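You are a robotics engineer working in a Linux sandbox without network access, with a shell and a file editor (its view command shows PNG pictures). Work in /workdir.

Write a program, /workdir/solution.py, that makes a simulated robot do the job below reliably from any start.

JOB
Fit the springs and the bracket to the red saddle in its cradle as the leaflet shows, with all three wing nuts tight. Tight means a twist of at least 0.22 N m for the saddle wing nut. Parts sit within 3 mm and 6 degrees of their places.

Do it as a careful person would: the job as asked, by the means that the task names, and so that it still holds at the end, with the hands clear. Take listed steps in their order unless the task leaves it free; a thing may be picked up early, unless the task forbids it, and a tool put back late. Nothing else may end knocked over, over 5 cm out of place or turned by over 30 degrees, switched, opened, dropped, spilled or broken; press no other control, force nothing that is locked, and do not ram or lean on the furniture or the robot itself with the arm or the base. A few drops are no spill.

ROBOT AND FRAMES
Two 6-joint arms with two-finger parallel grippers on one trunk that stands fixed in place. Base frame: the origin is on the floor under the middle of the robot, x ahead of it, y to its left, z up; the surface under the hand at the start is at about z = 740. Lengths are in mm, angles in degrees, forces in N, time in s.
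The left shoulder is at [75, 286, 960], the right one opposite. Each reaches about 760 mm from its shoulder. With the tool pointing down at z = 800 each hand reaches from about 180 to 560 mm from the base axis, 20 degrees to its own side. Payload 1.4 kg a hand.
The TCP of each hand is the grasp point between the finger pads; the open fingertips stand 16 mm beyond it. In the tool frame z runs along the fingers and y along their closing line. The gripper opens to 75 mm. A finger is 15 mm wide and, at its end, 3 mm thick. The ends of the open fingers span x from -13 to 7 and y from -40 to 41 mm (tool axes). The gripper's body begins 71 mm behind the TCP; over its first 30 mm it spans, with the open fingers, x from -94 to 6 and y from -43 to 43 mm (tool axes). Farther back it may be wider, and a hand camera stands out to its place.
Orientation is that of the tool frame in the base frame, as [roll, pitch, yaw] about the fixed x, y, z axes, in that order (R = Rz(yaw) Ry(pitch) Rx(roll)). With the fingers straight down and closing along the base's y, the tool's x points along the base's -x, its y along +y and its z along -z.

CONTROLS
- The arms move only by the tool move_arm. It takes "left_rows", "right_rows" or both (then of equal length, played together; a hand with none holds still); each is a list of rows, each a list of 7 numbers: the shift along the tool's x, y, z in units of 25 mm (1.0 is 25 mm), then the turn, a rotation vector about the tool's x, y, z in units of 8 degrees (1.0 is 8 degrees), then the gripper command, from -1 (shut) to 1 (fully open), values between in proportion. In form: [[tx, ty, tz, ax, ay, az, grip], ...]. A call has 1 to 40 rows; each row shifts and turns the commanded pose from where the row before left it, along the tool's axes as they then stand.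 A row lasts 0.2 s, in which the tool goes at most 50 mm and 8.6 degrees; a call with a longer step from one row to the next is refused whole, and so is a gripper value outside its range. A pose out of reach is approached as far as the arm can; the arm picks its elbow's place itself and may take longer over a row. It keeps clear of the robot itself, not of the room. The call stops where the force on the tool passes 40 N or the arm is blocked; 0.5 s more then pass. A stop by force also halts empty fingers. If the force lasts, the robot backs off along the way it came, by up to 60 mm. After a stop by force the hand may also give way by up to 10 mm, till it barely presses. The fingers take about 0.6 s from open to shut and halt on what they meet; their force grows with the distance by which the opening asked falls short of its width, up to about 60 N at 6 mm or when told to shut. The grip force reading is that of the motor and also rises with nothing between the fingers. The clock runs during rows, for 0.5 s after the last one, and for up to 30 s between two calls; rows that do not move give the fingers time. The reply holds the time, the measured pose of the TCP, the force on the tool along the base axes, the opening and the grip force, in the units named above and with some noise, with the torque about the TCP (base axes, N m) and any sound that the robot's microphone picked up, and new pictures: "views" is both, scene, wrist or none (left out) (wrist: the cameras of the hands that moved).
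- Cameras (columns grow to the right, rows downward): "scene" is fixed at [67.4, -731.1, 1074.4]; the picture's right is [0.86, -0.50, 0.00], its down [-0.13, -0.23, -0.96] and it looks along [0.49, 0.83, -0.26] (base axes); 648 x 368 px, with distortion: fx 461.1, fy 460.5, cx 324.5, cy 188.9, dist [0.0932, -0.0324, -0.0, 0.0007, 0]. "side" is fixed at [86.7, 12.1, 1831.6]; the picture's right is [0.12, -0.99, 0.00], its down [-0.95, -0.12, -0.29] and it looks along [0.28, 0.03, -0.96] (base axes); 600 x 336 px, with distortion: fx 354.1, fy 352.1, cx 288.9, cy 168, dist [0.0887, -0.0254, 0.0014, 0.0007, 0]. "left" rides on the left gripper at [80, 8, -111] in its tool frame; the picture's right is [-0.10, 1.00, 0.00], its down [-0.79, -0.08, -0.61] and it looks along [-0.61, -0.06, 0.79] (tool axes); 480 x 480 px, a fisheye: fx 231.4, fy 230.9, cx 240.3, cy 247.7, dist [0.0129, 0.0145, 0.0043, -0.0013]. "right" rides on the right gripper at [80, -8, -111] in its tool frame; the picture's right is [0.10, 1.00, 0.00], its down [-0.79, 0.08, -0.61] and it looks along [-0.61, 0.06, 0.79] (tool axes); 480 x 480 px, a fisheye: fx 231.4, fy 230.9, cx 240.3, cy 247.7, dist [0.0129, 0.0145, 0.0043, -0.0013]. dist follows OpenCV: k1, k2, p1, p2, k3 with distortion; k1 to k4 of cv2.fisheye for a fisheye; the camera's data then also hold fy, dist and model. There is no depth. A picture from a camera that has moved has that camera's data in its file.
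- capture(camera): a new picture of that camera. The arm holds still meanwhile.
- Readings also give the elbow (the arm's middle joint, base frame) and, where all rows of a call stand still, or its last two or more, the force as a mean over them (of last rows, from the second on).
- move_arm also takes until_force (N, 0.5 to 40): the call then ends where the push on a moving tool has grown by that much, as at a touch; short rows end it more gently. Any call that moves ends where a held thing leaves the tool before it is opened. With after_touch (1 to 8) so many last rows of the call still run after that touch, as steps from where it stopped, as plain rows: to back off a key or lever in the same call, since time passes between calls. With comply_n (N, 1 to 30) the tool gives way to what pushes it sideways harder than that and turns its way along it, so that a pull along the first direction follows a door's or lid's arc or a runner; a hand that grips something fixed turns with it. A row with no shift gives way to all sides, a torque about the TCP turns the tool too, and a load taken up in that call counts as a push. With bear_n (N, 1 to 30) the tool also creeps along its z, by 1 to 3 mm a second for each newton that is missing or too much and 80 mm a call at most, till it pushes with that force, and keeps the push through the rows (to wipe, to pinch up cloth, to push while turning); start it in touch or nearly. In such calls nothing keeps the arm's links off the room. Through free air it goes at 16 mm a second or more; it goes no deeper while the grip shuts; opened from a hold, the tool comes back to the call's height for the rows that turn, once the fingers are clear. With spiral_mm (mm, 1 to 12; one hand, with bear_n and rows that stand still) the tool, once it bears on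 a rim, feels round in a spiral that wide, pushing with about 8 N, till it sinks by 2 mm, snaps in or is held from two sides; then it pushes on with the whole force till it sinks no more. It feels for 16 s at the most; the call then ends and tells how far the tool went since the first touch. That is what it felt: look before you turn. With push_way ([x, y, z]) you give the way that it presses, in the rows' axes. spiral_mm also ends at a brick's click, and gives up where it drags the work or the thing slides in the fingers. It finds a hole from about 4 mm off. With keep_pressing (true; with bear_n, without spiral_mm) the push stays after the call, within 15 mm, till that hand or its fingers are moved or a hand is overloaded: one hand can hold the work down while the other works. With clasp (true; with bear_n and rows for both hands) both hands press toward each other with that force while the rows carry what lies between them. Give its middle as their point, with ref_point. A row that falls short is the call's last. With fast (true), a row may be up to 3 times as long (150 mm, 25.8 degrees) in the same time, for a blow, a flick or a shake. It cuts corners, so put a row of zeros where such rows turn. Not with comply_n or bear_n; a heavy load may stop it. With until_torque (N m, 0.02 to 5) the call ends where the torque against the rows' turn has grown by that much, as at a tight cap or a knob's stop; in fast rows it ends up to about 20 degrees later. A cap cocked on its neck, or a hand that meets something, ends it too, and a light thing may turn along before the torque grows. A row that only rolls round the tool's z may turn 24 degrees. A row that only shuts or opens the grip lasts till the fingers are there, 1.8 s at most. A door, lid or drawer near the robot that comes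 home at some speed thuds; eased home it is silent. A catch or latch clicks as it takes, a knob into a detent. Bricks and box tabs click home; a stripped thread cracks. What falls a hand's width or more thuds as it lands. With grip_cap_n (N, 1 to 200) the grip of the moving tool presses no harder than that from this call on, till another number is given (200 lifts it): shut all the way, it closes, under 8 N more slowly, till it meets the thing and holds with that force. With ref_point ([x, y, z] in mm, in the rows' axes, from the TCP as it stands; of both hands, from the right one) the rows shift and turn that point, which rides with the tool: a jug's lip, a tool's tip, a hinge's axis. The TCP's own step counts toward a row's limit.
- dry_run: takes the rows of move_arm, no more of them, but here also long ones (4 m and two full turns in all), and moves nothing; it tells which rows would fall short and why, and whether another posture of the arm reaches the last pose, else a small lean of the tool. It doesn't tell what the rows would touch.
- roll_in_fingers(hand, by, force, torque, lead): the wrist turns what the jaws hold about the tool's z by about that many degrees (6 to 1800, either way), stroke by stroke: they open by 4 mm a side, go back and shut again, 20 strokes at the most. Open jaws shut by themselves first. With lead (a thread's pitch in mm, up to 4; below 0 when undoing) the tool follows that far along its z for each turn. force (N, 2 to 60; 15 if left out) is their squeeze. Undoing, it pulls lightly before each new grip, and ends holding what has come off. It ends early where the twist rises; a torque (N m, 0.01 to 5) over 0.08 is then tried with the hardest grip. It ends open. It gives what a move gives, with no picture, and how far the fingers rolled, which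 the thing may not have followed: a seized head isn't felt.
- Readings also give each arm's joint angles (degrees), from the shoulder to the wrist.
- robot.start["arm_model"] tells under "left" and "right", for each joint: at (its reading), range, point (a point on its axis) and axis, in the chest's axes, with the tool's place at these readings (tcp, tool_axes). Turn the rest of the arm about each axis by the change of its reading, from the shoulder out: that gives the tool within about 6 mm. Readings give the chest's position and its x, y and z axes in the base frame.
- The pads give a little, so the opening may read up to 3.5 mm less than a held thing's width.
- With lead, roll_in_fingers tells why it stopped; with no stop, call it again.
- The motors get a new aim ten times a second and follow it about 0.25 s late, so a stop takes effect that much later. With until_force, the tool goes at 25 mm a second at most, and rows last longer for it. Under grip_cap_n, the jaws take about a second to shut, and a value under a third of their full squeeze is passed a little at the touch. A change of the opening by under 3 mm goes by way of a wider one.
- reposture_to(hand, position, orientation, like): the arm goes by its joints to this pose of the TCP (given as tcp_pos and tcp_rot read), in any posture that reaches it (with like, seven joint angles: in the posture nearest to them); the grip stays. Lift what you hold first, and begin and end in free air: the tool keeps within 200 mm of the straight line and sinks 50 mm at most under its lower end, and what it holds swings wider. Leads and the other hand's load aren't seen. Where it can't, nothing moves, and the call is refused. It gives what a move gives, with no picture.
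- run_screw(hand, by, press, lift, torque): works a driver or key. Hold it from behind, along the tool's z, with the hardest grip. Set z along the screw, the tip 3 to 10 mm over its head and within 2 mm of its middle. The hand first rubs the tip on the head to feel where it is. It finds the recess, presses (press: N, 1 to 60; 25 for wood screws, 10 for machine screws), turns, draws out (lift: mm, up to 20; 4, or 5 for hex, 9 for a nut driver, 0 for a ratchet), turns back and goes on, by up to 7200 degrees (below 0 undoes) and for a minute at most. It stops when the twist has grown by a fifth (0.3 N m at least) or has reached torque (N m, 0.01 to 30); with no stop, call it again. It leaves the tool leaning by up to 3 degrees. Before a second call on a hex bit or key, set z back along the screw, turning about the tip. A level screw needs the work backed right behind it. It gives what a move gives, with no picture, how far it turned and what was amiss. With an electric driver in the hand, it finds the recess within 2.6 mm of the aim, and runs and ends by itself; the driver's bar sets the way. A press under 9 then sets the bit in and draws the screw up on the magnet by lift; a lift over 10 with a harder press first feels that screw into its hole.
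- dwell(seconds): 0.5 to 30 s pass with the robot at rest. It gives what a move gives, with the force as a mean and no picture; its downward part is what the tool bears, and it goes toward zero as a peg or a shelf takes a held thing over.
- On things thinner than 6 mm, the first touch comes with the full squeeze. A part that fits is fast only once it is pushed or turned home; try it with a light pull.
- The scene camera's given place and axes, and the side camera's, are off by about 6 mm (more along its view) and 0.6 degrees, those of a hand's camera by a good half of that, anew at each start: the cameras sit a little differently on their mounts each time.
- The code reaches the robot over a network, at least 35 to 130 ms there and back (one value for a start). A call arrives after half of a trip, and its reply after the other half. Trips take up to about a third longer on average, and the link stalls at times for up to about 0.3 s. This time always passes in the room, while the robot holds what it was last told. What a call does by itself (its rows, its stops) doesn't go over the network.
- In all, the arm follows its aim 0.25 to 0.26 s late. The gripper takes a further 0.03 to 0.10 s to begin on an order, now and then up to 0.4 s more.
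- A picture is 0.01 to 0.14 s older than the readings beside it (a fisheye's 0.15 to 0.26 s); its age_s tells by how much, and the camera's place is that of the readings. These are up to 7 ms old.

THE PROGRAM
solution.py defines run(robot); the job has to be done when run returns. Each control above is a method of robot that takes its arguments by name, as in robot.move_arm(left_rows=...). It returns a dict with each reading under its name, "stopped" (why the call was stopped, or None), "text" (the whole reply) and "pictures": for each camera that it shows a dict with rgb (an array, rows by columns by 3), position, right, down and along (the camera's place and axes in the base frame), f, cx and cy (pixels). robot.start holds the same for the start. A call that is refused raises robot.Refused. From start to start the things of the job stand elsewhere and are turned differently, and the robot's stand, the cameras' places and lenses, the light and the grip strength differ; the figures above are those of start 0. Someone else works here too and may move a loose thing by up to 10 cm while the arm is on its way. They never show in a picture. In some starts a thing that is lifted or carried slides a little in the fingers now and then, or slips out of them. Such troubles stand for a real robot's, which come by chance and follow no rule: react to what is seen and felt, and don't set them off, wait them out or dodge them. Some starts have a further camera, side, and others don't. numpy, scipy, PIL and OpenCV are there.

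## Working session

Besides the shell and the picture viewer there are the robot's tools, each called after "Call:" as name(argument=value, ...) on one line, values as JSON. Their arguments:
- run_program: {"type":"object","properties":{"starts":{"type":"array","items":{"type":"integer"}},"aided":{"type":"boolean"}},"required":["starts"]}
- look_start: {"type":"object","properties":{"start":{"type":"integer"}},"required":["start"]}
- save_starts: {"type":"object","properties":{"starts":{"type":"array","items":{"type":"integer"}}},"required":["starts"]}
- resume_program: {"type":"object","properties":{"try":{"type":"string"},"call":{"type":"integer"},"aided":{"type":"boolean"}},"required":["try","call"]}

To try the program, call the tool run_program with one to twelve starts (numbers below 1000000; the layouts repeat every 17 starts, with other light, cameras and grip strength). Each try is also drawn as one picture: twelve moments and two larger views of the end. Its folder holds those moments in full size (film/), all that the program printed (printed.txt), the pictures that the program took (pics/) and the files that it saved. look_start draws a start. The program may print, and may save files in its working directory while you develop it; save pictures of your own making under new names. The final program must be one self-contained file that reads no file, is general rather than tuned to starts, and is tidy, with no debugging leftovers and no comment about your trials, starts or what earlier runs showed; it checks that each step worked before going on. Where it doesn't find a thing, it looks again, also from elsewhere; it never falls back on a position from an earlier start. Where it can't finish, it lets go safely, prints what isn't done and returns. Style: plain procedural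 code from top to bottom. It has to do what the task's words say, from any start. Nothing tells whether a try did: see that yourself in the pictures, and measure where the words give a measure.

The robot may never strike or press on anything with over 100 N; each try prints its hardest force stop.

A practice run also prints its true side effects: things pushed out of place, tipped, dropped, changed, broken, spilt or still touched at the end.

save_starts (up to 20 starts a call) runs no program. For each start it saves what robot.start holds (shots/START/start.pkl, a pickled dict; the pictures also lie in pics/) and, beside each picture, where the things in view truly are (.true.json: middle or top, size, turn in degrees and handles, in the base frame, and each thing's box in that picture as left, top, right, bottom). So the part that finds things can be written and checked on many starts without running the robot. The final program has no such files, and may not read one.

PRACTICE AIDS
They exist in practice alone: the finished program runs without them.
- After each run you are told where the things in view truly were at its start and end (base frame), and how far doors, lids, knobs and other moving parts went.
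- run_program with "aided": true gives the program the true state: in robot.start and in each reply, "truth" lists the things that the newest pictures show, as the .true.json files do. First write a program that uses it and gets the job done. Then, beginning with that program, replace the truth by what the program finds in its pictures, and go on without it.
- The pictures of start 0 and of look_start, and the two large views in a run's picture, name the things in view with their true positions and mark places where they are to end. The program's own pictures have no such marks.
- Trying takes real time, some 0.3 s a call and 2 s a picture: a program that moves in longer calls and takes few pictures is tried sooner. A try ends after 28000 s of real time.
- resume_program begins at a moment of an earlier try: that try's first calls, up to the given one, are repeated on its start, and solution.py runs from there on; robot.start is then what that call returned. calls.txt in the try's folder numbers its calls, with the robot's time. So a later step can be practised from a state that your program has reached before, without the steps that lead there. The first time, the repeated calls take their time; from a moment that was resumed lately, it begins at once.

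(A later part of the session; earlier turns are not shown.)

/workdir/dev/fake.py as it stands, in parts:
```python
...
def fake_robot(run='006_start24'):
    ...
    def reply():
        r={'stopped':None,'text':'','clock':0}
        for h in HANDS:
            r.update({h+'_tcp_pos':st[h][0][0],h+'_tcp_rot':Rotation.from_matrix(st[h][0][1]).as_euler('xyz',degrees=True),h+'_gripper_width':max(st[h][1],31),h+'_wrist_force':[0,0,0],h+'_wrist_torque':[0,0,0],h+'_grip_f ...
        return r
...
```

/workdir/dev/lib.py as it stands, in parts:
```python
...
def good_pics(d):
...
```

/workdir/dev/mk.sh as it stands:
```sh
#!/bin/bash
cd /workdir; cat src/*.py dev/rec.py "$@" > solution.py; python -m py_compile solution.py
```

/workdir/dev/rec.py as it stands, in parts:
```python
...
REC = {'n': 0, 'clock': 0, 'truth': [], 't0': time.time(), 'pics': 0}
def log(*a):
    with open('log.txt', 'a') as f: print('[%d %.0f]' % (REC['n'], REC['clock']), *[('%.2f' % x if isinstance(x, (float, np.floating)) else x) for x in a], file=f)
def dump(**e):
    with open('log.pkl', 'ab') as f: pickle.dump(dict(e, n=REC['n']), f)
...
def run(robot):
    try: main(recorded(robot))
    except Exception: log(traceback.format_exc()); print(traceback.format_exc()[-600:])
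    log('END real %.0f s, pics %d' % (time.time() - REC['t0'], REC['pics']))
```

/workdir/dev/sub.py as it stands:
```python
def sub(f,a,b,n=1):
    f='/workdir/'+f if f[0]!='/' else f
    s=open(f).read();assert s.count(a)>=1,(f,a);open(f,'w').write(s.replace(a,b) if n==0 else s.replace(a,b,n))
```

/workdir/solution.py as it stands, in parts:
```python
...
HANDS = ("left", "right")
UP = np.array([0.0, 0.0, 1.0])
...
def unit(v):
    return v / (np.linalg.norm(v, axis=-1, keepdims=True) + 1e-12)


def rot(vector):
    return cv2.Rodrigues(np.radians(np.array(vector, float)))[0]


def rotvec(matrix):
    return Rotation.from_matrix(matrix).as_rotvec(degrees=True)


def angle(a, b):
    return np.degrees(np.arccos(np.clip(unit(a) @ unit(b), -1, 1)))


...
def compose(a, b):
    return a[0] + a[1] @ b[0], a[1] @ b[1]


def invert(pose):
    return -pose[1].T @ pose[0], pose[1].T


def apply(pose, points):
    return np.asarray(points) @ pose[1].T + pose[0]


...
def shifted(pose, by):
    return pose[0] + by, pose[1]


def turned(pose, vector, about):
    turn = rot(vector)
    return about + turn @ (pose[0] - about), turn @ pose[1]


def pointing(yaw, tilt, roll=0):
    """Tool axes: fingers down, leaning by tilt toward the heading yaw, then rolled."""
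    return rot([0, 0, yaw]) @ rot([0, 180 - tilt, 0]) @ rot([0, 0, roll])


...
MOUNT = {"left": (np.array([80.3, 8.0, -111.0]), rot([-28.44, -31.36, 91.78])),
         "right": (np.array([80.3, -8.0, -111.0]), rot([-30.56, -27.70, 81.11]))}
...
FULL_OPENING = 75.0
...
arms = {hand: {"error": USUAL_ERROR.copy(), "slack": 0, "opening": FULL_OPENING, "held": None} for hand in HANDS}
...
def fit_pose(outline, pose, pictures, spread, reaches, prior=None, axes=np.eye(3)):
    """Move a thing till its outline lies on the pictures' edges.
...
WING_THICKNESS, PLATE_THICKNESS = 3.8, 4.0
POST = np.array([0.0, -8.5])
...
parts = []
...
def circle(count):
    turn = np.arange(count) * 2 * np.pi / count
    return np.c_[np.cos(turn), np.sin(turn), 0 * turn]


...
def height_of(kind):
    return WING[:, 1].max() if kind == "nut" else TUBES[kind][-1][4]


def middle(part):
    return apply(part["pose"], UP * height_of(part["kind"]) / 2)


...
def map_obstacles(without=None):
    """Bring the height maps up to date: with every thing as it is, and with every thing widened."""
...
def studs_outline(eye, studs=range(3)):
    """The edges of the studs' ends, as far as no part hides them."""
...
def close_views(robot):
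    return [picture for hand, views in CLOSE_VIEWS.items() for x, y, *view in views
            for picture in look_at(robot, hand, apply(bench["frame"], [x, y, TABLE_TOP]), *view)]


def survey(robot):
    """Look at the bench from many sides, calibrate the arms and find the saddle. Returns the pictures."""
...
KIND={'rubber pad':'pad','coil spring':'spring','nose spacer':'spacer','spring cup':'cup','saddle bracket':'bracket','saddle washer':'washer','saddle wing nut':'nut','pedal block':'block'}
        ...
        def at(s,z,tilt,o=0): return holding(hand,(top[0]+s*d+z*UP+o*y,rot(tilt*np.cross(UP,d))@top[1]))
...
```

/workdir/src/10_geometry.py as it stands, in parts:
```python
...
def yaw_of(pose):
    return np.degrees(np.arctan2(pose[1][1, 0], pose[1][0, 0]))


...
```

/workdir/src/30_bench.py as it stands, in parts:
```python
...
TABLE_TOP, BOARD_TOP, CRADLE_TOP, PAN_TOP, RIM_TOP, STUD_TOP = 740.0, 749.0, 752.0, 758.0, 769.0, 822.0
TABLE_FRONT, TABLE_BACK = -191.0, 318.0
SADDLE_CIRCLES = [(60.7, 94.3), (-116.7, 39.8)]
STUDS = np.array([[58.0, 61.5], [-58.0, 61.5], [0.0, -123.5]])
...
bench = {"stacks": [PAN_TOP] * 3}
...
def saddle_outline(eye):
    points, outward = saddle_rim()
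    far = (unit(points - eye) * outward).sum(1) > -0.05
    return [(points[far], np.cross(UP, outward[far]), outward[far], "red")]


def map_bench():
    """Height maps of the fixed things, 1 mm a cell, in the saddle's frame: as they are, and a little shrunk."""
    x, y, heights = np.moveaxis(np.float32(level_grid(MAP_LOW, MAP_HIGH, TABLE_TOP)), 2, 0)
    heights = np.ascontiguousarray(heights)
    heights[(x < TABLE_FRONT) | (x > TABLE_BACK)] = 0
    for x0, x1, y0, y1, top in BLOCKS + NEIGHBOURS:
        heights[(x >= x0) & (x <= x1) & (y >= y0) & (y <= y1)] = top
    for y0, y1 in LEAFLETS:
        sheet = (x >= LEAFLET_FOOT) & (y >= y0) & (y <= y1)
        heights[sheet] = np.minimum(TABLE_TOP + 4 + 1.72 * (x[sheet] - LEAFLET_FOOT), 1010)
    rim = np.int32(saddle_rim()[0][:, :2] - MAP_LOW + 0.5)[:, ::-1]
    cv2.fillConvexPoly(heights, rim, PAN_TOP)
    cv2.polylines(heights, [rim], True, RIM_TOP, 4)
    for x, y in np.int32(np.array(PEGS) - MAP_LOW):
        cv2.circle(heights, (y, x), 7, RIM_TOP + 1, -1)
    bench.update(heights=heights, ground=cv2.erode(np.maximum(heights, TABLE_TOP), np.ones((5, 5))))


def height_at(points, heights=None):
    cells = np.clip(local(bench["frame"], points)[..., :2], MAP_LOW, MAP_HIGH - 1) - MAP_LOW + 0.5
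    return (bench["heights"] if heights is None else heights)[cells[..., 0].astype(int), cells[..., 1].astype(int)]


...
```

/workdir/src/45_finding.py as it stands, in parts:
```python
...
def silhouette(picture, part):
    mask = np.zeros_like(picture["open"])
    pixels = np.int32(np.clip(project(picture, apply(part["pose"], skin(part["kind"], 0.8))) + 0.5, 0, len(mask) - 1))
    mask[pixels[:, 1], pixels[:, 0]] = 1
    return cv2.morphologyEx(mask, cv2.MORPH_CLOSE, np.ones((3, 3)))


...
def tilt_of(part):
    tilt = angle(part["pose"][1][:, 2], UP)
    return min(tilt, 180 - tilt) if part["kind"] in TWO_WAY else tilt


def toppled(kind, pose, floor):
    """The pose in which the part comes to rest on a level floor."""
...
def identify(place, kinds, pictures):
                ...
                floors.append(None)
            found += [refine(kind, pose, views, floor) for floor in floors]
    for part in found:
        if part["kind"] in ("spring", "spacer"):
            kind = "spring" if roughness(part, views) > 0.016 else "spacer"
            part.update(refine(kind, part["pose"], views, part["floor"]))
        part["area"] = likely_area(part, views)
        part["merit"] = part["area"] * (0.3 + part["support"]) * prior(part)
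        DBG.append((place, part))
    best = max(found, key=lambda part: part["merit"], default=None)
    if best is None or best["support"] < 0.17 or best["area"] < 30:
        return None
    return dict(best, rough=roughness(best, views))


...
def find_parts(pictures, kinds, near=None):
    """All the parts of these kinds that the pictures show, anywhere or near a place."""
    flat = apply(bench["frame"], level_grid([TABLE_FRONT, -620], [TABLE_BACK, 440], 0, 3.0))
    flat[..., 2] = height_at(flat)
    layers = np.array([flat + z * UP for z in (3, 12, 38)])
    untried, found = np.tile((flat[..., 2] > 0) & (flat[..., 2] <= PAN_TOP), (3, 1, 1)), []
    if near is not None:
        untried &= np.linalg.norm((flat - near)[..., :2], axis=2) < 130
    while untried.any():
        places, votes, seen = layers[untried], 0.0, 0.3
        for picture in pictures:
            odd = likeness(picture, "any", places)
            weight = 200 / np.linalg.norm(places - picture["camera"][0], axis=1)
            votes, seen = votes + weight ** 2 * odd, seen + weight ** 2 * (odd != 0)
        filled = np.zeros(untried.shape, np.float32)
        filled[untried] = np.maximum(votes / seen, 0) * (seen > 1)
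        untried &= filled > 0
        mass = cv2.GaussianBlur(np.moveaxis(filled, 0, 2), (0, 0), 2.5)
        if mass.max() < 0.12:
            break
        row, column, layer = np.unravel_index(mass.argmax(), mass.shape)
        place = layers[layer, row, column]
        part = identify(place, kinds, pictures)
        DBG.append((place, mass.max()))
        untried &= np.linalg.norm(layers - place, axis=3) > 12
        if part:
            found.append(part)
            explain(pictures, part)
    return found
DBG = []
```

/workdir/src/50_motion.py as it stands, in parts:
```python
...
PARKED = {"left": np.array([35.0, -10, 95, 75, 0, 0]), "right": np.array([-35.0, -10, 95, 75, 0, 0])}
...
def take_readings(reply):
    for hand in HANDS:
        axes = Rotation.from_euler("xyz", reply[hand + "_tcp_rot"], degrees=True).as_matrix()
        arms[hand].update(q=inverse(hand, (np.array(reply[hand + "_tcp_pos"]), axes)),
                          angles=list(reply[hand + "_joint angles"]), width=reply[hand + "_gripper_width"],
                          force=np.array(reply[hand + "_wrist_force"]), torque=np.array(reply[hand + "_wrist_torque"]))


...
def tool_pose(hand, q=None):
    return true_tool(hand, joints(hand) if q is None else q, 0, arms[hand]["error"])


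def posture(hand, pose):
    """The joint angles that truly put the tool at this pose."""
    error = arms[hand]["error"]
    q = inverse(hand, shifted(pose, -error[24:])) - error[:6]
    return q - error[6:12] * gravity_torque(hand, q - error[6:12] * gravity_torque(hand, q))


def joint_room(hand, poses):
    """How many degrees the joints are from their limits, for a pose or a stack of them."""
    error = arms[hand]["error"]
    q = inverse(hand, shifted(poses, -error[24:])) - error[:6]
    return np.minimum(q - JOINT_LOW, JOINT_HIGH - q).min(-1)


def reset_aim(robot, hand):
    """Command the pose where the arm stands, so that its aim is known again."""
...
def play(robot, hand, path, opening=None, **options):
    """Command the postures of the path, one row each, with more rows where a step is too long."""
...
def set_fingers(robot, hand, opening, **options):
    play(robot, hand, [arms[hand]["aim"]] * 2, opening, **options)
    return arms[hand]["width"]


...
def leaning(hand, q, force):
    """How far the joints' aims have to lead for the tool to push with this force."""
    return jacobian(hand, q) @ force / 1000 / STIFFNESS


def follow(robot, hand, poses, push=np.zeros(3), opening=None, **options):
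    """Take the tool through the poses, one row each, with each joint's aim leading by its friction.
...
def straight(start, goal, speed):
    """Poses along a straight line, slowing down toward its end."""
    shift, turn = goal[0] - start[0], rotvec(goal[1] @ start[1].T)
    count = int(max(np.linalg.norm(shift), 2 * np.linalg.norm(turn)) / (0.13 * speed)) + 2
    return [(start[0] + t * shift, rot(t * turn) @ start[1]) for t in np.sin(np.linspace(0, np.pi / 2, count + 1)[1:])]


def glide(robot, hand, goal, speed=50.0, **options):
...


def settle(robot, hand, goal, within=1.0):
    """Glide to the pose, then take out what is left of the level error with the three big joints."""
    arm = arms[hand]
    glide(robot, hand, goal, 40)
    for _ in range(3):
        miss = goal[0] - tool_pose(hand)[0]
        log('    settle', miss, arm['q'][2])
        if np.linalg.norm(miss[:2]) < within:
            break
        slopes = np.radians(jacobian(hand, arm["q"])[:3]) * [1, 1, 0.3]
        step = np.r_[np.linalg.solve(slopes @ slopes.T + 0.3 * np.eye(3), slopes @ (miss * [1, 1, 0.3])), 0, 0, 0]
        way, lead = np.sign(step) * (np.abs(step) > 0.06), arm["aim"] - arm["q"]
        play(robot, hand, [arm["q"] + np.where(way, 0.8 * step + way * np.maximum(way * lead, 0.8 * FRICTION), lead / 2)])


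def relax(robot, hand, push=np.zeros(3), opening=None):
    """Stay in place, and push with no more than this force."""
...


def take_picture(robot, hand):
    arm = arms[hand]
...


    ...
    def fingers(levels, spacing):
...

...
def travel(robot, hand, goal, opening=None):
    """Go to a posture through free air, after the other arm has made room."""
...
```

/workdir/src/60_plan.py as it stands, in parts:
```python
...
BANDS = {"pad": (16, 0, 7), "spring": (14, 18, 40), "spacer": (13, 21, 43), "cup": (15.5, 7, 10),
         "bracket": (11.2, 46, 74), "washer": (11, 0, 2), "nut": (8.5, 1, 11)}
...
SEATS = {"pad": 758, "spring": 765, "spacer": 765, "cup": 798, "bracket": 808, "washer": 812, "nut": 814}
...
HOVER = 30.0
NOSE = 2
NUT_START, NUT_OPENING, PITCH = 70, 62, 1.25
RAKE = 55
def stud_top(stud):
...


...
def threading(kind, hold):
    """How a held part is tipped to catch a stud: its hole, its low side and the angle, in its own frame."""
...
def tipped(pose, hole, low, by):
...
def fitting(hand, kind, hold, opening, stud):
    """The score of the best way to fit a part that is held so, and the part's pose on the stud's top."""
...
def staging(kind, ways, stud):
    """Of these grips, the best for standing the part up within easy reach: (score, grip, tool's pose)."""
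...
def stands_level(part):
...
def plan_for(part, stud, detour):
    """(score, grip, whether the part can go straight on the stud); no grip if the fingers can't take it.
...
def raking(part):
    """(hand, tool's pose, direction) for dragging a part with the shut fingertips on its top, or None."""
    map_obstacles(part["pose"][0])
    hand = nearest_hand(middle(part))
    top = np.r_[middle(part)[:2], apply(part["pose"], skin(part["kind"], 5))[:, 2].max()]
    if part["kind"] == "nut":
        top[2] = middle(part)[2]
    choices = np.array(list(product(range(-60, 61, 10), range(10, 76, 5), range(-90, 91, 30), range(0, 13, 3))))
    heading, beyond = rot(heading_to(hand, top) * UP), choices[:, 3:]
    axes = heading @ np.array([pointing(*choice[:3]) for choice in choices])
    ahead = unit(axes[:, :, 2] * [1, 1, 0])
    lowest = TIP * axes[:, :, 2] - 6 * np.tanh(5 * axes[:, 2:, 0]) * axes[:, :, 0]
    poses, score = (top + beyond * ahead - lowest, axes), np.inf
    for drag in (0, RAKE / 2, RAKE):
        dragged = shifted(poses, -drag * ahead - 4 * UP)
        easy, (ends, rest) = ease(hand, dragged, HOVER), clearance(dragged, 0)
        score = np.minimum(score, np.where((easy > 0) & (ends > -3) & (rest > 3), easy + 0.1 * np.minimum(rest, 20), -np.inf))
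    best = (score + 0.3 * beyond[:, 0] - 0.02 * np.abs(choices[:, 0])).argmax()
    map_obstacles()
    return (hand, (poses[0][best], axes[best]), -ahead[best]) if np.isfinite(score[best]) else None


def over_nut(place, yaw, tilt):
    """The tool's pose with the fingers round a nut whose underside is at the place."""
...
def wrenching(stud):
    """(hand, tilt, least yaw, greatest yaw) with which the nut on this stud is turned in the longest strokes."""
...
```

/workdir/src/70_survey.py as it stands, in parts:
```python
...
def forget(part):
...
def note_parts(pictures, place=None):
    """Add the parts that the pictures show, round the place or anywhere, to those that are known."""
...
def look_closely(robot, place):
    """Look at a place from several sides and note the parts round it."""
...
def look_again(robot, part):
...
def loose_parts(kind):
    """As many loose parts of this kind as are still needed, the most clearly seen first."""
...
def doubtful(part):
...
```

View /workdir/tmp/a.png

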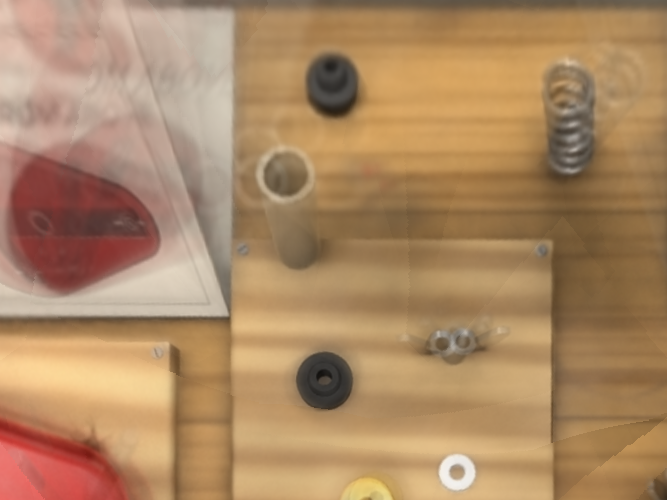

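```bash
cd /workdir && python - <<'EOF'
import sys;sys.path.insert(0,'dev')
from sub import sub
sub('src/30_bench.py','''    heights[(x < TABLE_FRONT) | (x > TABLE_BACK)] = 0
''','''    heights[(x < TABLE_FRONT) | (x > TABLE_BACK)] = 0
    heights[x > WALL] = 1100
''')
sub('src/30_bench.py','TABLE_FRONT, TABLE_BACK = -191.0, 318.0','TABLE_FRONT, TABLE_BACK, WALL = -191.0, 318.0, 340.0')
sub('src/60_plan.py','range(-90, 91, 30), range(0, 13, 3)','range(-90, 91, 15), range(0, 10, 3)')
EOF
cat > src/80_handle.py <<'EOF'
# ---------------------------------------------------------------- taking a part and setting it down

def seek(kind, poses, picture, spread, axes=np.eye(3)):
    """The best fit of a part to the picture from these first guesses, the likeliest first: (pose, support)."""
    best = None
    for pose in poses:
        fit = fit_pose(partial(part_outline, kind), pose, [picture], spread, [6, 4, 2, 1.5], axes=axes)
        best = fit if best is None or fit[1] > best[1] + 0.06 else best
        if best[1] > 0.55:
            break
    return best


def see_loose(part, picture):
    """Find a loose part anew. Returns how far off it was, or None if the picture doesn't show it so."""
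    offsets = np.vstack([np.zeros(3), 6 * circle(6), 12 * circle(12)])
    spin = 4 if part["kind"] in ("nut", "bracket") or tilt_of(part) > 1 else 1e-3
    pose, support = seek(part["kind"], [shifted(part["pose"], offset) for offset in offsets], picture,
                         [3, 3, 1e-3, 1e-3, 1e-3, spin])
    log('  loose', part['kind'], pose[0] - part['pose'][0], 'sup', support)
    if support < (0.24 if part["checked"] else 0.4):
        return None
    off, part["pose"] = np.linalg.norm(pose[0] - part["pose"][0]), pose
    return off


def held_pose(hand):
    return compose(tool_pose(hand), arms[hand]["held"]["hold"])


def holding(hand, pose):
    """The tool's pose when the held part is at this one."""
    return compose(pose, invert(arms[hand]["held"]["hold"]))


def still_held(hand):
    return abs(arms[hand]["width"] + 1 - arms[hand]["held"]["width"]) < 5.5


def see_held(hand, picture):
    """Measure how the part sits in the fingers, where it may have slid. Returns whether it shows there."""
    held = arms[hand]["held"]
    closing, pose = picture["tool"][1][:, 1], compose(picture["tool"], held["hold"])
    axes = np.c_[unit(np.cross(closing, UP)), closing, UP]
    guesses = [pose] + [shifted(pose, 5 * axes @ way[[0, 2, 1]]) for way in circle(6)]
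    guesses += [turned(pose, by * closing, picture["tool"][0]) for by in (-8, 8, -16, 16)]
    pose, support = seek(held["kind"], guesses, picture, [3, 1, 0.5, 1, 2, 2], axes)
    hold = compose(invert(picture["tool"]), pose)
    log('  held', held['kind'], 'w', arms[hand]['width'], 'sup', support, hold[0] - held['hold'][0], rotvec(hold[1] @ held['hold'][1].T), true_miss(held['kind'], pose))
    if support > 0.25:
        held["hold"] = hold
    return support > 0.25 and still_held(hand)


def let_go(robot, hand, opening, rise):
    """Open the fingers where they stand and lift them off."""
    relax(robot, hand)
    set_fingers(robot, hand, opening)
    arms[hand]["held"] = None
    glide(robot, hand, shifted(tool_pose(hand), rise * UP))


def take(robot, part, grip):
    """Pick a part up. If that fails, the hand ends empty and the part is looked for again."""
    hand, from_part = grip["hand"], compose(invert(part["pose"]), grip["tool"])
    heights = [14, 7]
    arrived = travel(robot, hand, posture(hand, shifted(grip["tool"], (HOVER + 8) * UP)), grip["opening"])
    for look in range(5 if arrived else 0):
        off = see_loose(part, take_picture(robot, hand))
        tool = compose(part["pose"], from_part)
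        if off is None:
            break
        if joint_room(hand, tool) < 0:
            let_go(robot, hand, grip["opening"], HOVER * min(look, 1))
            return False
        height = heights.pop(0) if off < 3 or look == 0 else 14
        settle(robot, hand, shifted(tool, height * UP), height / 5)
        if not heights:
            break
    if not heights:
        glide(robot, hand, shifted(tool, -3 * grip["touch"] * UP), 20)
        if grip["touch"]:
            play(robot, hand, [arms[hand]["aim"] + leaning(hand, arms[hand]["q"], -2 * UP)])
        short = np.clip(tool_pose(hand)[0][2] - tool[0][2], 0, 4) * grip["touch"]
        log('  down', tool_pose(hand)[0] - tool[0], arms[hand]['force'])
        relax(robot, hand, -1.5 * grip["touch"] * UP)
        set_fingers(robot, hand, 0)
        log('  shut', arms[hand]['width'], grip['width'], tool_pose(hand)[0] - tool[0], arms[hand]['force'])
        position, axes = compose(invert(tool_pose(hand)), shifted(compose(tool, grip["hold"]), short / 2 * UP))
        position[1] = grip["hold"][0][1]
        arms[hand]["held"] = dict(grip, kind=part["kind"], hold=(position, axes), tool=tool)
        if still_held(hand):
            glide(robot, hand, shifted(tool, HOVER * UP))
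            log('  lifted', tool_pose(hand)[0] - tool[0], arms[hand]['force'])
            if see_held(hand, take_picture(robot, hand)):
                forget(part)
                map_obstacles()
                return True
            if arms[hand]["width"] > 1:
                glide(robot, hand, tool, 20)
    let_go(robot, hand, max(grip["opening"], arms[hand]["width"] + 6), HOVER)
    look_again(robot, part)
    return False


def lose(robot, hand):
    """The part has left the fingers: look for it under the hand."""
    log('LOST')
    place = held_pose(hand)[0]
    let_go(robot, hand, arms[hand]["held"]["opening"], max(STUD_TOP + 15 - place[2], 5))
    look_closely(robot, place)


def carry(robot, hand, tool):
    """Take the held part through free air. Returns whether it is still in the fingers."""
    for _ in range(2):
        if travel(robot, hand, posture(hand, tool)) or not still_held(hand):
            break
    return still_held(hand)


def set_down(robot, hand, stud):
    """Stand the held part on the bench within easy reach, or else put it back where it was."""
    held = arms[hand]["held"]
    kind = held["kind"]
    if not still_held(hand):
        return lose(robot, hand)
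    tool = staging(kind, [held], stud)[2] or held["tool"]
    log('SET DOWN', kind, tool[0], posture(hand, tool))
    if not carry(robot, hand, shifted(tool, HOVER * UP)):
        return lose(robot, hand)
    glide(robot, hand, shifted(tool, 7 * UP))
    glide(robot, hand, shifted(tool, -3 * UP), 20)
    part = {"kind": kind, "pose": held_pose(hand), "support": 1.0, "checked": False, "rough": 0}
    log('  set', part['pose'][0], tilt_of(part), arms[hand]['force'])
    let_go(robot, hand, held["opening"], HOVER + 10)
    if angle(part["pose"][1][:, 2], UP) < 8 and held["level"]:
        parts.append(dict(part, pose=toppled(kind, part["pose"], height_at(part["pose"][0]))))
        return map_obstacles()
    return look_closely(robot, middle(part))


def rake(robot, part, hand, tool, way):
    """Drag a part toward the arm with the shut fingertips."""
    log('RAKE', part['kind'], middle(part), posture(hand, tool))
    planned = part["pose"][0]
    travel(robot, hand, posture(hand, shifted(tool, HOVER * UP)), 0)
    if see_loose(part, take_picture(robot, hand)) is not None:
        tool = shifted(tool, part["pose"][0] - planned)
        tool = next(pose for back in range(RAKE) for pose in [shifted(tool, back * way)]
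                    if joint_room(hand, pose) > 0 or back == RAKE - 1)
        settle(robot, hand, shifted(tool, 8 * UP), 1.5)
        glide(robot, hand, shifted(tool, -4 * UP), 15)
        log('  landed', tool_pose(hand)[0] - tool[0], arms[hand]['force'])
        follow(robot, hand, straight(shifted(tool, -4 * UP), shifted(tool, RAKE * way - 4 * UP), 25), -UP)
        log('  raked', tool_pose(hand)[0] - tool[0], arms[hand]['force'])
        let_go(robot, hand, 0, HOVER + 10)
    look_again(robot, shifted_part(part, RAKE * 0.8 * way))


def shifted_part(part, by):
    part["pose"] = shifted(part["pose"], by)
    return part


EOF
cat > src/85_fit.py <<'EOF'
# ---------------------------------------------------------------- fitting a part to the saddle

def hidden_by(picture, part):
    """The picture without what this part covers."""
    return dict(picture, open=picture["open"] & ~cv2.dilate(silhouette(picture, part), np.ones((3, 3))))


def see_saddle(hand, picture, studs):
    """Find the saddle anew, as this hand sees it from here, and most exactly at these studs."""
    held = arms[hand]["held"]
    if held:
        picture = hidden_by(picture, {"kind": held["kind"], "pose": compose(picture["tool"], held["hold"])})
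    lift = -STUD_TOP * UP

    def outline(rim, studs, eye):
        edges = saddle_outline(eye - lift)[:rim] + studs_outline(eye - lift, studs)
        return [(points + lift, *rest) for points, *rest in edges]

    before = bench["saddle"]
    pose = bench["saddle"][0] * [1, 1, 0] - lift, bench["saddle"][1]
    pose, support = fit_pose(partial(outline, 1, range(3)), pose, [picture], [3, 3, 2, 1e-3, 1e-3, 1], [6, 4, 2, 1.5])
    rough = pose
    pose, s2 = fit_pose(partial(outline, 0, studs), pose, [picture], [0.7, 0.7, 0.7, 1e-3, 1e-3, 0.1], [3, 2, 1.5])
    log('  saddle', rough[0] + lift - before[0], rotvec(pose[1])[2], support, 'stud', pose[0] - rough[0], s2, 'z', pose[0][2] - STUD_TOP)
    if support > 0.2:
        bench["saddle"] = shifted(pose, lift)


def on_stud(hand, stud, axes, rise, slide=0.0, tip=0.0):
    """The tool's pose with the held part's hole so high over the stud's top, slid toward its low
    side, and tipped by this share of its angle."""
    held = arms[hand]["held"]
    hole, low, by = held["threading"]
    level = stud_top(stud) + axes @ (slide * low - hole) + rise * UP, axes
    return holding(hand, tipped(level, hole, low, tip * by))


def hole_offset(hand, stud):
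    return apply(held_pose(hand), arms[hand]["held"]["threading"][0]) - stud_top(stud)


def catch_stud(robot, hand, stud, at):
    """Land the tipped part on the stud and slide it till the stud meets the low side of its hole;
    then level it. Returns whether it went down over the stud."""
    held = arms[hand]["held"]
    settle(robot, hand, at(5, 4, 1))
    glide(robot, hand, at(-6, 4, 1), 15)
    landed = max(hole_offset(hand, stud)[2], -2)
    log('  landed', hole_offset(hand, stud), arms[hand]['force'])
    side = (at(0)[0] - at(0, 1)[0]) * (8 if held["kind"] == "bracket" else 5)
    shares = np.linspace(0, 1, 9)
    follow(robot, hand, [at(landed - 2, 4 - 6 * t, 1) for t in shares], [t * side - 2 * UP for t in shares])
    log('  slid', hole_offset(hand, stud), arms[hand]['force'])
    tip, sink = (0.2, 7) if held["kind"] == "bracket" else (0, 6)
    follow(robot, hand, [at(landed - 2 - sink * t, 2 * t - 2, 1 - t * (1 - tip)) for t in shares],
           [(1 - t * t) * (side - 2 * UP) for t in shares])
    offset = hole_offset(hand, stud)
    log('  level', offset, 'dz', offset[2] - landed, arms[hand]['force'])
    return offset[2] < landed - 4 and np.linalg.norm(offset[:2]) < 7


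def lower_to_seat(robot, hand, stud, circles):
    """Take the part down its stud, and circle under light pressure till it lies on its seat."""
    seat = SEATS[arms[hand]["held"]["kind"]] - STUD_TOP
    home = shifted(tool_pose(hand), (seat - 1 - hole_offset(hand, stud)[2]) * UP)
    glide(robot, hand, home, 35)
    for radius in (2.5, 4, 5.5):
        log('  lowered', hole_offset(hand, stud) - seat * UP, arms[hand]['force'], arms[hand]['width'])
        if hole_offset(hand, stud)[2] < seat + 2.5 and circles <= 0:
            break
        circles -= 1
        follow(robot, hand, [turned(shifted(home, radius * way), radius * way[0] * UP, stud_top(stud))
                             for way in circle(10)] + [home], -1.5 * UP)
    return hole_offset(hand, stud)[2] < max(seat + 5, -20 if seat < -60 else seat + 5)


def fit_tube(robot, hand, stud, at):
    settle(robot, hand, at(4), 1.2)
    glide(robot, hand, at(-42), 35)
    settle(robot, hand, at(-44), 1.2)
    return lower_to_seat(robot, hand, stud, 1)


def fit_ring(robot, hand, stud, at):
    return catch_stud(robot, hand, stud, at) and lower_to_seat(robot, hand, stud, 0)


def bracket_misfit(hand):
    """How far each hole of the held bracket is from where it belongs."""
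    holes = apply(held_pose(hand), np.c_[STUDS - POST, np.zeros(3)])
    return holes - apply(bench["saddle"], np.c_[STUDS, np.full(3, SEATS["bracket"])])


def fit_bracket(robot, hand, stud, at):
    """Catch the nose stud, then swing the bracket about it till the rear holes drop over theirs."""
    if not catch_stud(robot, hand, stud, at):
        return False
    home = shifted(at(SEATS["bracket"] - STUD_TOP), hole_offset(hand, stud) * [1, 1, 0])
    glide(robot, hand, shifted(home, 3 * UP), 15)
    for swing_by in (1.5, 3, 4.5, 3):
        log('  rear', bracket_misfit(hand).ravel(), arms[hand]['force'], arms[hand]['torque'])
        if bracket_misfit(hand)[:, 2].max() < 7:
            break
        follow(robot, hand, [turned(shifted(home, 3 * UP), swing_by * way[1] * UP, stud_top(stud))
                             for way in circle(int(8 * swing_by))], -UP)
    glide(robot, hand, shifted(home, -2 * UP), 15, push=-UP)
    log('  pressed', bracket_misfit(hand).ravel(), arms[hand]['force'], arms[hand]['torque'])
    picture = take_picture(robot, hand)
    see_held(hand, picture)
    see_saddle(hand, picture, [])
    log('  seen', bracket_misfit(hand).ravel())
    return np.abs(bracket_misfit(hand)).max() < 6


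def fit_nut(robot, hand, stud, at):
    """Press the nut on the stud and give it a part of a turn. It has taken if a light pull doesn't lift it."""
    settle(robot, hand, at(5), 0.8)
    glide(robot, hand, at(-6), 15)
    landed, axis = tool_pose(hand), held_pose(hand)[0]
    log('  landed', hole_offset(hand, stud), arms[hand]['force'])
    follow(robot, hand, [turned(shifted(landed, -UP), -by * UP, axis) for by in np.linspace(0, NUT_START, 12)], -2.5 * UP)
    pressed = tool_pose(hand)
    log('  turned', hole_offset(hand, stud), arms[hand]['force'], arms[hand]['torque'])
    glide(robot, hand, shifted(pressed, 8 * UP), 15)
    lifted = tool_pose(hand)[0][2] - pressed[0][2]
    log('  pulled', lifted, arms[hand]['force'])
    if lifted > 4.5:
        return False
    glide(robot, hand, pressed, 15)
    return True


def see_fitted(robot, hand, kind, stud, axes):
    """Check in a picture that a part is on its stud, and note it as fitted."""
    picture = take_picture(robot, hand)
    see_saddle(hand, picture, [])
    seat = apply(bench["saddle"], [*(POST if kind == "bracket" else STUDS[stud]), STUD_TOP if kind == "nut" else SEATS[kind]])
    pose, support = seek(kind, [(seat, axes)], picture, [1, 1, 1, 1e-3, 1e-3, 4 if kind == "nut" else 0.3])
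    log('FITTED' if support > 0.2 else 'NOT FITTED', kind, stud, pose[0] - seat, 'sup', support, true_miss(kind, pose))
    if support > 0.2:
        parts.append({"kind": kind, "pose": (seat, pose[1]), "stud": stud})
        for under in range(3) if kind == "bracket" else [stud]:
            bench["stacks"][under] = SEATS[kind] + (PLATE_THICKNESS if kind == "bracket" else height_of(kind))
        map_obstacles()
    return support > 0.2


def put_on(robot, hand, stud):
    """Fit the held part on its stud. If that fails, the part ends on the bench and the hand empty."""
    held = arms[hand]["held"]
    kind = held["kind"]
    fit = {"spring": fit_tube, "spacer": fit_tube, "bracket": fit_bracket, "nut": fit_nut}.get(kind, fit_ring)
    map_obstacles(stud_top(stud))
    score, (_, axes) = fitting(hand, kind, held["hold"], held["opening"], stud)
    map_obstacles()
    held["threading"] = threading(kind, held["hold"])
    log('PUT ON', kind, stud, score, posture(hand, on_stud(hand, stud, axes, 0)))
    ready = np.isfinite(score) and carry(robot, hand, on_stud(hand, stud, axes, 28))
    for aside in np.vstack([np.zeros((2, 3)), 2 * circle(4)]) if ready else ():
        tool = on_stud(hand, stud, axes, 16, 0, 1)
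        sight = stud_top(stud) - apply(tool, MOUNT[hand][0])
        clear = BANDS[kind][0] + 7 + 16 * np.linalg.norm(sight[:2]) / sight[2]
        glide(robot, hand, shifted(tool, max(clear, 0) * unit(sight * [1, 1, 0])), 60)
        picture = take_picture(robot, hand)
        if not see_held(hand, picture):
            break
        see_saddle(hand, picture, range(3) if kind == "bracket" else [stud])
        axes = bench["saddle"][1] if kind == "bracket" else axes
        done = fit(robot, hand, stud, lambda *place: shifted(on_stud(hand, stud, axes, *place), aside))
        rise = 18 - hole_offset(hand, stud)[2]
        if done or not still_held(hand):
            turn = rot(yaw_of(held_pose(hand)) * UP)
            let_go(robot, hand, held["opening"], rise + (15 if kind in ("nut", "bracket") else 0))
            if see_fitted(robot, hand, kind, stud, turn):
                return True
            look_closely(robot, stud_top(stud))
            return False
        log('  RETRY')
        glide(robot, hand, shifted(tool_pose(hand), rise * UP), 30)
    set_down(robot, hand, stud)
    return False


# ---------------------------------------------------------------- tightening a wing nut

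TIGHT = 0.45


def turn_hand(robot, hand, poses, step, **options):
    return follow(robot, hand, poses, **options)


def tighten(robot, nut):
    """Run the nut down stroke by stroke, and pull it tight. Returns whether it took the twist."""
    stud, plan = nut["stud"], wrenching(nut["stud"])
    log('TIGHTEN', stud, plan)
    if plan is None:
        return False
    hand, tilt, least, greatest = plan
    arm, wings, run_down, yaw = arms[hand], yaw_of(nut["pose"]), NUT_START, greatest

    def place():
        return stud_top(stud) - min(run_down * PITCH / 360, STUD_TOP - SEATS["nut"]) * UP

    def sweep(start, end, step):
        return [over_nut(place(), y, tilt) for y in np.linspace(start, end, int(abs(end - start) / step) + 2)[1:]]

    def hand_yaw():
        return least + (yaw_of((None, tool_pose(hand)[1] @ pointing(least, tilt).T)) + 90) % 360 - 90

    travel(robot, hand, posture(hand, shifted(over_nut(place(), yaw, tilt), HOVER * UP)), NUT_OPENING)
    for stroke in range(60):
        if stroke % 4 == 0 or stroke == 1:
            picture = take_picture(robot, hand)
            see_saddle(hand, picture, [])
            pose, support = seek("nut", [(place(), rot((wings + by) * UP)) for by in (0, 20, -20, 45, -45, 90)], picture,
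                                 [1.5, 1.5, 0.5, 1e-3, 1e-3, 8])
            log('  nut', pose[0] - place(), (yaw_of(pose) - wings + 90) % 180 - 90, 'sup', support, true_miss('nut', pose))
            if support > 0.25:
                wings, bench["saddle"] = yaw_of(pose), shifted(bench["saddle"], (pose[0] - place()) * [1, 1, 0])
        start = greatest + 20 - (greatest + 20 - wings) % 90
        askew, start = max(start - greatest, 0), min(start, greatest)
        if stroke == 0:
            follow(robot, hand, [shifted(pose, HOVER * UP) for pose in sweep(yaw, start, 8.2)])
            glide(robot, hand, over_nut(place(), start, tilt))
        else:
            follow(robot, hand, sweep(yaw, start, 8.2))
        width = set_fingers(robot, hand, 0, grip_cap_n=30)
        yaw = start = hand_yaw()
        off = tool_pose(hand)[0] - over_nut(place(), yaw, tilt)[0]
        for _ in range(4):
            near_seat = run_down + yaw - least > 5.5 * 360
            free = follow(robot, hand, sweep(yaw, least, 2.5 if near_seat else 8.2), -UP, until_torque=0.25)
            run_down, yaw = run_down + yaw - hand_yaw(), hand_yaw()
            log('  stroke', stroke, 'w', width, 'by', start - yaw, 'short', yaw - least, 'turns', run_down / 360, off, arm['force'], arm['torque'][2])
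            if free and arm["torque"][2] < 0.25:
                break
            if pull_tight(robot, hand, place()):
                let_go(robot, hand, NUT_OPENING, HOVER)
                set_fingers(robot, hand, NUT_OPENING, grip_cap_n=200)
                nut["pose"] = place(), rot((wings + hand_yaw() - start) * UP)
                return True
            yaw = hand_yaw()
            if yaw < least + 3:
                break
        wings += yaw - start
        set_fingers(robot, hand, NUT_OPENING)
        if run_down > 10 * 360:
            break
    let_go(robot, hand, NUT_OPENING, HOVER)
    set_fingers(robot, hand, NUT_OPENING, grip_cap_n=200)
    return False


def pull_tight(robot, hand, axis):
    """Twist the gripped nut on in small steps, till the wrist bears the twist of a tight nut."""
    start = tool_pose(hand)
    for by in np.arange(1.5, 9, 1.0):
        follow(robot, hand, [turned(start, -by * UP, axis)] * 3)
        log('    twist', by, rotvec(tool_pose(hand)[1] @ start[1].T)[2], arms[hand]['torque'], arms[hand]['width'])
        if arms[hand]["torque"][2] > TIGHT:
            return True
    return False


EOF
cat > src/90_job.py <<'EOF'
# ---------------------------------------------------------------- the job
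# The leaflet's steps, as (part, stud).
STEPS = ([("pad", stud) for stud in range(3)] + [("spring", 0), ("spring", 1), ("spacer", NOSE)]
         + [("cup", 0), ("cup", 1), ("bracket", NOSE)] + list(product(("washer", "nut"), range(3))))


def make_room(robot, part, stud):
    """Bring a part that the fingers can't take nearer, or else clear away what stands round it."""
    plan = raking(part)
    if plan:
        return rake(robot, part, *plan)
    others = [other for other in parts if other is not part and "stud" not in other]
    for other in sorted(others, key=lambda other: np.linalg.norm(middle(other) - middle(part)) - 4 * middle(other)[2])[:3]:
        grip = plan_for(other, stud, -50)[1]
        if grip:
            log('CLEAR', other['kind'], middle(other))
            return take(robot, other, grip) and set_down(robot, grip["hand"], stud)
    return look_again(robot, part)


def fit_part(robot, kind, stud):
    """Get a part of this kind onto the stud. Returns whether it is there."""
    detour, searches = 8.5, [0, 40, -40]
    for attempt in range(1, 15):
        for part in [part for part in parts if "stud" not in part and doubtful(part)]:
            if (part["kind"] == kind or {kind, part["kind"]} == {"spring", "spacer"}) and any(p is part for p in parts):
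                look_again(robot, part)
        if not loose_parts(kind) or attempt % 6 == 0:
            if not searches:
                break
            log('SEARCH', kind)
            note_parts(close_views(robot, searches.pop(0)))
            continue
        score, grip, direct, part = max(((*plan_for(part, stud, detour), part) for part in loose_parts(kind)),
                                    key=lambda plan: plan[0])
        log('PLAN', kind, stud, middle(part), 'tilt', tilt_of(part), *([grip['hand'], 'grip', grip['score'], 'lean', np.degrees(np.arcsin(-grip['tool'][1][2, 0])), 'w', grip['width'], direct, score] if grip else []))
        if grip is None:
            make_room(robot, part, stud)
        elif take(robot, part, grip):
            if direct and put_on(robot, grip["hand"], stud):
                return True
            if not direct:
                set_down(robot, grip["hand"], stud)
                detour += 6
    return False


def main(robot):
    take_readings(robot.start)
    for hand in HANDS:
        reset_aim(robot, hand)
    todo = list(STEPS)
    pictures = survey(robot)
    if pictures:
        dump(kind='cal', error={h: arms[h]['error'] for h in HANDS}, frame=bench['frame'], saddle=bench['saddle'])
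        note_parts(pictures)
        pictures.clear()
        while todo and fit_part(robot, *todo[0]) and (todo[0][0] != "nut" or tighten(robot, parts[-1])):
            todo.pop(0)
            checkpoint(todo)
        for hand in HANDS:
            travel(robot, hand, PARKED[hand], FULL_OPENING)
    if todo:
        print("Not done:", ", ".join(f"{kind} on stud {stud + 1}" for kind, stud in todo))
    log('LEFT', len(todo))
EOF
python - <<'EOF'
import sys;sys.path.insert(0,'dev')
from sub import sub
sub('src/80_handle.py','hold=(position, axes), tool=tool)','hold=(position, axes), tool=tool, level=stands_level(part))')
sub('src/50_motion.py',"        log('    settle', miss, arm['q'][2])\n","")
sub('src/45_finding.py',"        DBG.append((place, part))\n","")
sub('src/45_finding.py',"        DBG.append((place, mass.max()))\n","")
sub('src/45_finding.py',"DBG = []\n","")
sub('src/85_fit.py','''def turn_hand(robot, hand, poses, step, **options):
    return follow(robot, hand, poses, **options)


''','')
open('dev/rec.py','a').write('''KIND={'rubber pad':'pad','coil spring':'spring','nose spacer':'spacer','spring cup':'cup','saddle bracket':'bracket','saddle washer':'washer','saddle wing nut':'nut'}
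def true_miss(kind,pose):
    c=apply(pose,[0,-22.5*(kind=='bracket'),height_of(kind)/2]);T=[t for t in REC.get('now') or [] if KIND.get(t['name'])==kind]
    if not T: return ''
    t=min(T,key=lambda t:np.linalg.norm(t['centre']-c))
    return 'TRUE %s z%d t%d/%.0f'%((t['centre']-c).round().astype(int).tolist(),t['foot_top_z'][0],t['tilt'],tilt_of(dict(kind=kind,pose=pose)))
def checkpoint(todo):
    dump(kind='state',arms=arms,parts=parts,todo=todo,bench={k:bench[k] for k in ('frame','saddle','stacks')})
''')
EOF
dev/mk.sh; python -m pyflakes solution.py 2>/dev/null | head; cat runs/011_start58/calls.txt | head -8;  tail -3 runs/011_start58/calls.txt; tail -2 runs/011_start58/log.txt
```

```text
1 0.8 s reposture_to
2 1.5 s reposture_to
3 5.0 s move_arm
4 8.0 s move_arm
5 8.1 s capture
6 11.4 s move_arm
7 11.5 s capture
8 19.4 s move_arm
419 677.2 s move_arm
420 680.8 s move_arm
421 680.8 s capture
[415 668] off [-3.26 -1.53  5.02] tilt [0.19 0.09 7.69] F [-0.41 -1.37 -0.5 ] Tz -0.01 w 15.20
[421 681] END real 905 s, pics 74
```

```bash
cd /workdir
cat > dev/t_fake.py <<'EOF'
import sys;sys.path.insert(0,'/workdir/dev')
exec(open('/workdir/dev/lib.py').read())
for f in ['rec.py','fake.py']: exec(compile(open('/workdir/dev/'+f).read(),f,'exec'))
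os.chdir('/workdir/tmp');[os.path.exists(f) and os.remove(f) for f in ('log.txt','log.pkl')]
D=sys.argv[1] if len(sys.argv)>1 else '007_start42'
PICS=good_pics(D);dump=lambda **k:0
survey=lambda robot:list(PICS)
def seek(kind,poses,*a): return poses[0],.8
_take=take;W={'w':0}
def take(robot,part,grip): W['w']=grip['width']-1;return _take(robot,part,grip)
_look=look_closely
def look_closely(robot,place):
    if 'looked' not in W: _look(robot,place);W['looked']=1
    if 'last' in W: p=W.pop('last');parts.append(dict(p,checked=True));map_obstacles()
def look_again(robot,part): forget(part);W['last']=part;look_closely(robot,middle(part))
_let=let_go
def let_go(robot,hand,*a):
    h=arms[hand]['held']
    if h: W['last']=dict(kind=h['kind'],pose=(np.r_[held_pose(hand)[0][:2],height_at(held_pose(hand)[0])],np.eye(3)),support=.7,rough=0)
    _let(robot,hand,*a)
_fn=fit_nut
def fit_nut(*a): _fn(*a);return True
_tg=tighten
def tighten(robot,nut): _tg(robot,nut);pull_tight(robot,'left',nut['pose'][0]);return True
run(fake_robot())
EOF
sed -i "s/max(st\[h\]\[1\],31)/max(st[h][1],W['w'])/" dev/fake.py; time python dev/t_fake.py; grep -E "PLAN|RAKE|CLEAR|SEARCH|LEFT|Error|RETRY|PUT|TIGHT" tmp/log.txt | cut -c1-150 | head -70
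```

```text
Not done: pad on stud 1, pad on stud 2, pad on stud 3, spring on stud 1, spring on stud 2, spacer on stud 3, cup on stud 1, cup on stud 2, bracket on stud 3, washer on stud 1, washer on stud 2, washer on stud 3, nut on stud 1, nut on stud 2, nut on stud 3
[2 0] PLAN pad 0 [313.46  12.01 746.5 ] tilt 0.00 left grip 10.47 lean 5.00 w 32 True 15.18
[19 0] PUT ON pad 0 -inf [-9.04 49.73 68.75 60.07  4.44 81.83]
[34 0] PLAN pad 0 [338.75 472.37 746.5 ] tilt 0.00 left grip 10.47 lean 5.00 w 32 True 15.12
[51 0] PUT ON pad 0 -inf [ -3.17  50.22  67.16  59.92  -3.93 -67.54]
[57 0] PLAN pad 0 [354.53 557.46 746.5 ] tilt 0.00 left grip 10.47 lean 5.00 w 32 True 15.18
[72 0] PUT ON pad 0 -inf [ -4.68  52.34  64.01  57.34   0.47 -14.19]
[78 0] PLAN pad 0 [351.48 556.87 746.5 ] tilt 0.00 left grip 10.47 lean 5.00 w 32 True 15.18
[93 0] PUT ON pad 0 -inf [ -4.68  52.33  64.    57.35   0.46 -14.19]
[99 0] PLAN pad 0 [397.39 534.05 746.5 ] tilt 0.00 left grip 10.47 lean 5.00 w 32 True 15.12
[114 0] PUT ON pad 0 -inf [ -3.1   50.18  68.21  58.78  -3.28 -67.53]
[120 0] SEARCH pad
[164 0] PLAN pad 0 [397.23 533.92 746.5 ] tilt 0.00 left grip 8.71 lean 27.50 w 32 True 11.75
[181 0] PUT ON pad 0 -inf [ -6.56  32.15 101.55  19.4   -3.13 -10.49]
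[187 0] PLAN pad 0 [437.48 414.93 746.5 ] tilt 0.00 left grip 10.47 lean 5.00 w 32 False 11.69
[208 0] PLAN pad 0 [342.79 -47.56 755.5 ] tilt 0.00 left grip 8.28 lean 35.00 w 32 True 10.94
[223 0] PUT ON pad 0 -inf [  1.55  61.95  48.83  82.61  30.12 115.18]
[229 0] PLAN pad 0 [436.81 414.43 746.5 ] tilt 0.00 left grip 8.28 lean 35.00 w 32 True 10.94
[246 0] PUT ON pad 0 -inf [ -9.65  28.65 109.38  10.93 -12.03 -21.17]
[252 0] PLAN pad 0 [436.62 415.28 746.5 ] tilt 0.00 left grip 8.55 lean 30.00 w 32 True 11.61
[269 0] PUT ON pad 0 -inf [ 0.06 40.5  86.37 39.07 27.64 62.47]
[275 0] SEARCH pad
[321 0] PLAN pad 0 [436.73 415.08 746.5 ] tilt 0.00 left grip 8.55 lean 30.00 w 32 True 11.42
[338 0] PUT ON pad 0 -inf [-11.42  35.21  95.88  28.37 -19.72 -41.92]
[344 0] PLAN pad 0 [445.32 414.46 746.5 ] tilt 0.00 left grip 8.71 lean 27.50 w 32 True 11.75
[361 0] PUT ON pad 0 -inf [ -6.9   32.1  101.35  20.36  -3.91 -10.83]
[369 0] LEFT 15
real	2m4.321s
user	2m48.734s
sys	0m0.418s
```

```bash
cd /workdir && sed -i 's/^_fn=fit_nut/leaning=lambda *a:np.zeros(6)\n_fn=fit_nut/' dev/t_fake.py; time python dev/t_fake.py; grep -E "PLAN|RAKE|CLEAR|SEARCH|LEFT|Error|RETRY|PUT|TIGHT" tmp/log.txt | cut -c1-110 | awk 'NR<14 || NR>30' | head -50
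```

```text
Not done: washer on stud 1, washer on stud 2, washer on stud 3, nut on stud 1, nut on stud 2, nut on stud 3
[2 0] PLAN pad 0 [313.46  12.01 746.5 ] tilt 0.00 left grip 10.47 lean 5.00 w 32 True 15.18
[19 0] PUT ON pad 0 4.91 [ -2.54  46.12  73.5   57.87  -4.47 -91.66]
[27 0]   RETRY
[34 0]   RETRY
[41 0]   RETRY
[48 0]   RETRY
[55 0]   RETRY
[62 0]   RETRY
[77 0] PLAN pad 0 [338.85 478.62 746.5 ] tilt 0.00 left grip 10.47 lean 5.00 w 32 True 15.12
[94 0] PUT ON pad 0 4.70 [-9.35 46.77 72.17 58.    4.81 86.22]
[106 0] PLAN pad 1 [551.82 -78.77 755.5 ] tilt 0.00 left grip 8.10 lean 32.50 w 32 True 10.96
[120 0] PUT ON pad 1 -inf [ -2.15  10.56 133.04   7.79  19.04  33.82]
[126 0] PLAN pad 1 [376.86 554.39 746.5 ] tilt 0.00 left grip 10.47 lean 5.00 w 32 True 15.42
[356 0]   RETRY
[363 0]   RETRY
[370 0]   RETRY
[377 0]   RETRY
[384 0] PLAN cup 0 [379.62 554.6  745.  ] tilt 0.00 left grip 10.50 lean 5.00 w 31.00 True 15.15
[399 0] PUT ON cup 0 4.85 [ -2.51  46.63  72.66  57.88  -4.31 -86.97]
[411 0] PLAN cup 1 [ 477.27 -106.04  754.  ] tilt 0.00 left grip 9.70 lean 25.00 w 31.00 True 13.16
[424 0] PUT ON cup 1 3.50 [ -3.36  16.26 122.48  23.51  19.49  49.9 ]
[439 0] PLAN bracket 2 [574.71 501.76 777.  ] tilt 0.00 left grip 9.90 lean 20.00 w 22.40 True 13.76
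[451 0] PUT ON bracket 2 3.89 [-15.22  25.92  94.67  40.62  10.97  33.86]
[465 0] PLAN washer 0 [375.3  -70.09 750.  ] tilt 0.00 left grip 6.57 lean 5.00 w 22 True 11.27
[476 0] PUT ON washer 0 -inf [-9.4  48.01 70.38 58.8   4.63 81.44]
[482 0] PLAN washer 0 [347.83 -67.19 750.  ] tilt 0.00 left grip 6.57 lean 5.00 w 22 True 11.27
[493 0] PUT ON washer 0 -inf [ -8.85  44.08  77.38  60.2    3.75 131.76]
[499 0] PLAN washer 0 [349.28 -71.04 750.  ] tilt 0.00 left grip 6.57 lean 5.00 w 22 True 11.27
[510 0] PUT ON washer 0 -inf [ -8.83  44.02  77.49  60.14   3.75 132.21]
[516 0] PLAN washer 0 [349.28 -71.04 750.  ] tilt 0.00 left grip 6.57 lean 5.00 w 22 True 11.27
[527 0] PUT ON washer 0 -inf [ -8.83  44.02  77.49  60.14   3.75 132.21]
[533 0] PLAN washer 0 [349.28 -71.04 750.  ] tilt 0.00 left grip 6.57 lean 5.00 w 22 True 11.27
[544 0] PUT ON washer 0 -inf [ -8.83  44.02  77.49  60.14   3.75 132.21]
[550 0] SEARCH washer
[594 0] PLAN washer 0 [349.28 -71.04 750.  ] tilt 0.00 left grip 6.57 lean 5.00 w 22 True 11.27
[605 0] PUT ON washer 0 -inf [ -8.77  43.98  77.56  59.79   3.45 132.19]
[611 0] PLAN washer 0 [345.5  -68.26 750.  ] tilt 0.00 left grip 6.57 lean 5.00 w 22 True 11.22
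[622 0] PUT ON washer 0 -inf [  -2.98   44.17   77.24   58.16   -4.11 -117.17]
[628 0] PLAN washer 0 [347.84 -67.18 750.  ] tilt 0.00 left grip 6.57 lean 5.00 w 22 True 11.27
[639 0] PUT ON washer 0 -inf [ -8.85  44.08  77.38  60.2    3.75 131.76]
[645 0] PLAN washer 0 [349.28 -71.04 750.  ] tilt 0.00 left grip 6.57 lean 5.00 w 22 True 11.27
[656 0] PUT ON washer 0 -inf [ -8.83  44.02  77.49  60.14   3.75 132.21]
[662 0] PLAN washer 0 [349.28 -71.04 750.  ] tilt 0.00 left grip 6.57 lean 5.00 w 22 True 11.27
[673 0] PUT ON washer 0 -inf [ -8.83  44.02  77.49  60.14   3.75 132.21]
[679 0] SEARCH washer
[726 0] PLAN washer 0 [349.28 -71.04 750.  ] tilt 0.00 left grip 6.57 lean 5.00 w 22 True 11.27
[737 0] PUT ON washer 0 -inf [ -8.77  43.98  77.56  59.79   3.45 132.19]
[743 0] PLAN washer 0 [345.5  -68.26 750.  ] tilt 0.00 left grip 6.57 lean 5.00 w 22 True 11.22
[754 0] PUT ON washer 0 -inf [  -3.34   43.55   78.36   58.43   -3.62 -127.54]
[762 0] LEFT 6
real	2m53.699s
user	3m35.470s
sys	0m0.570s
```

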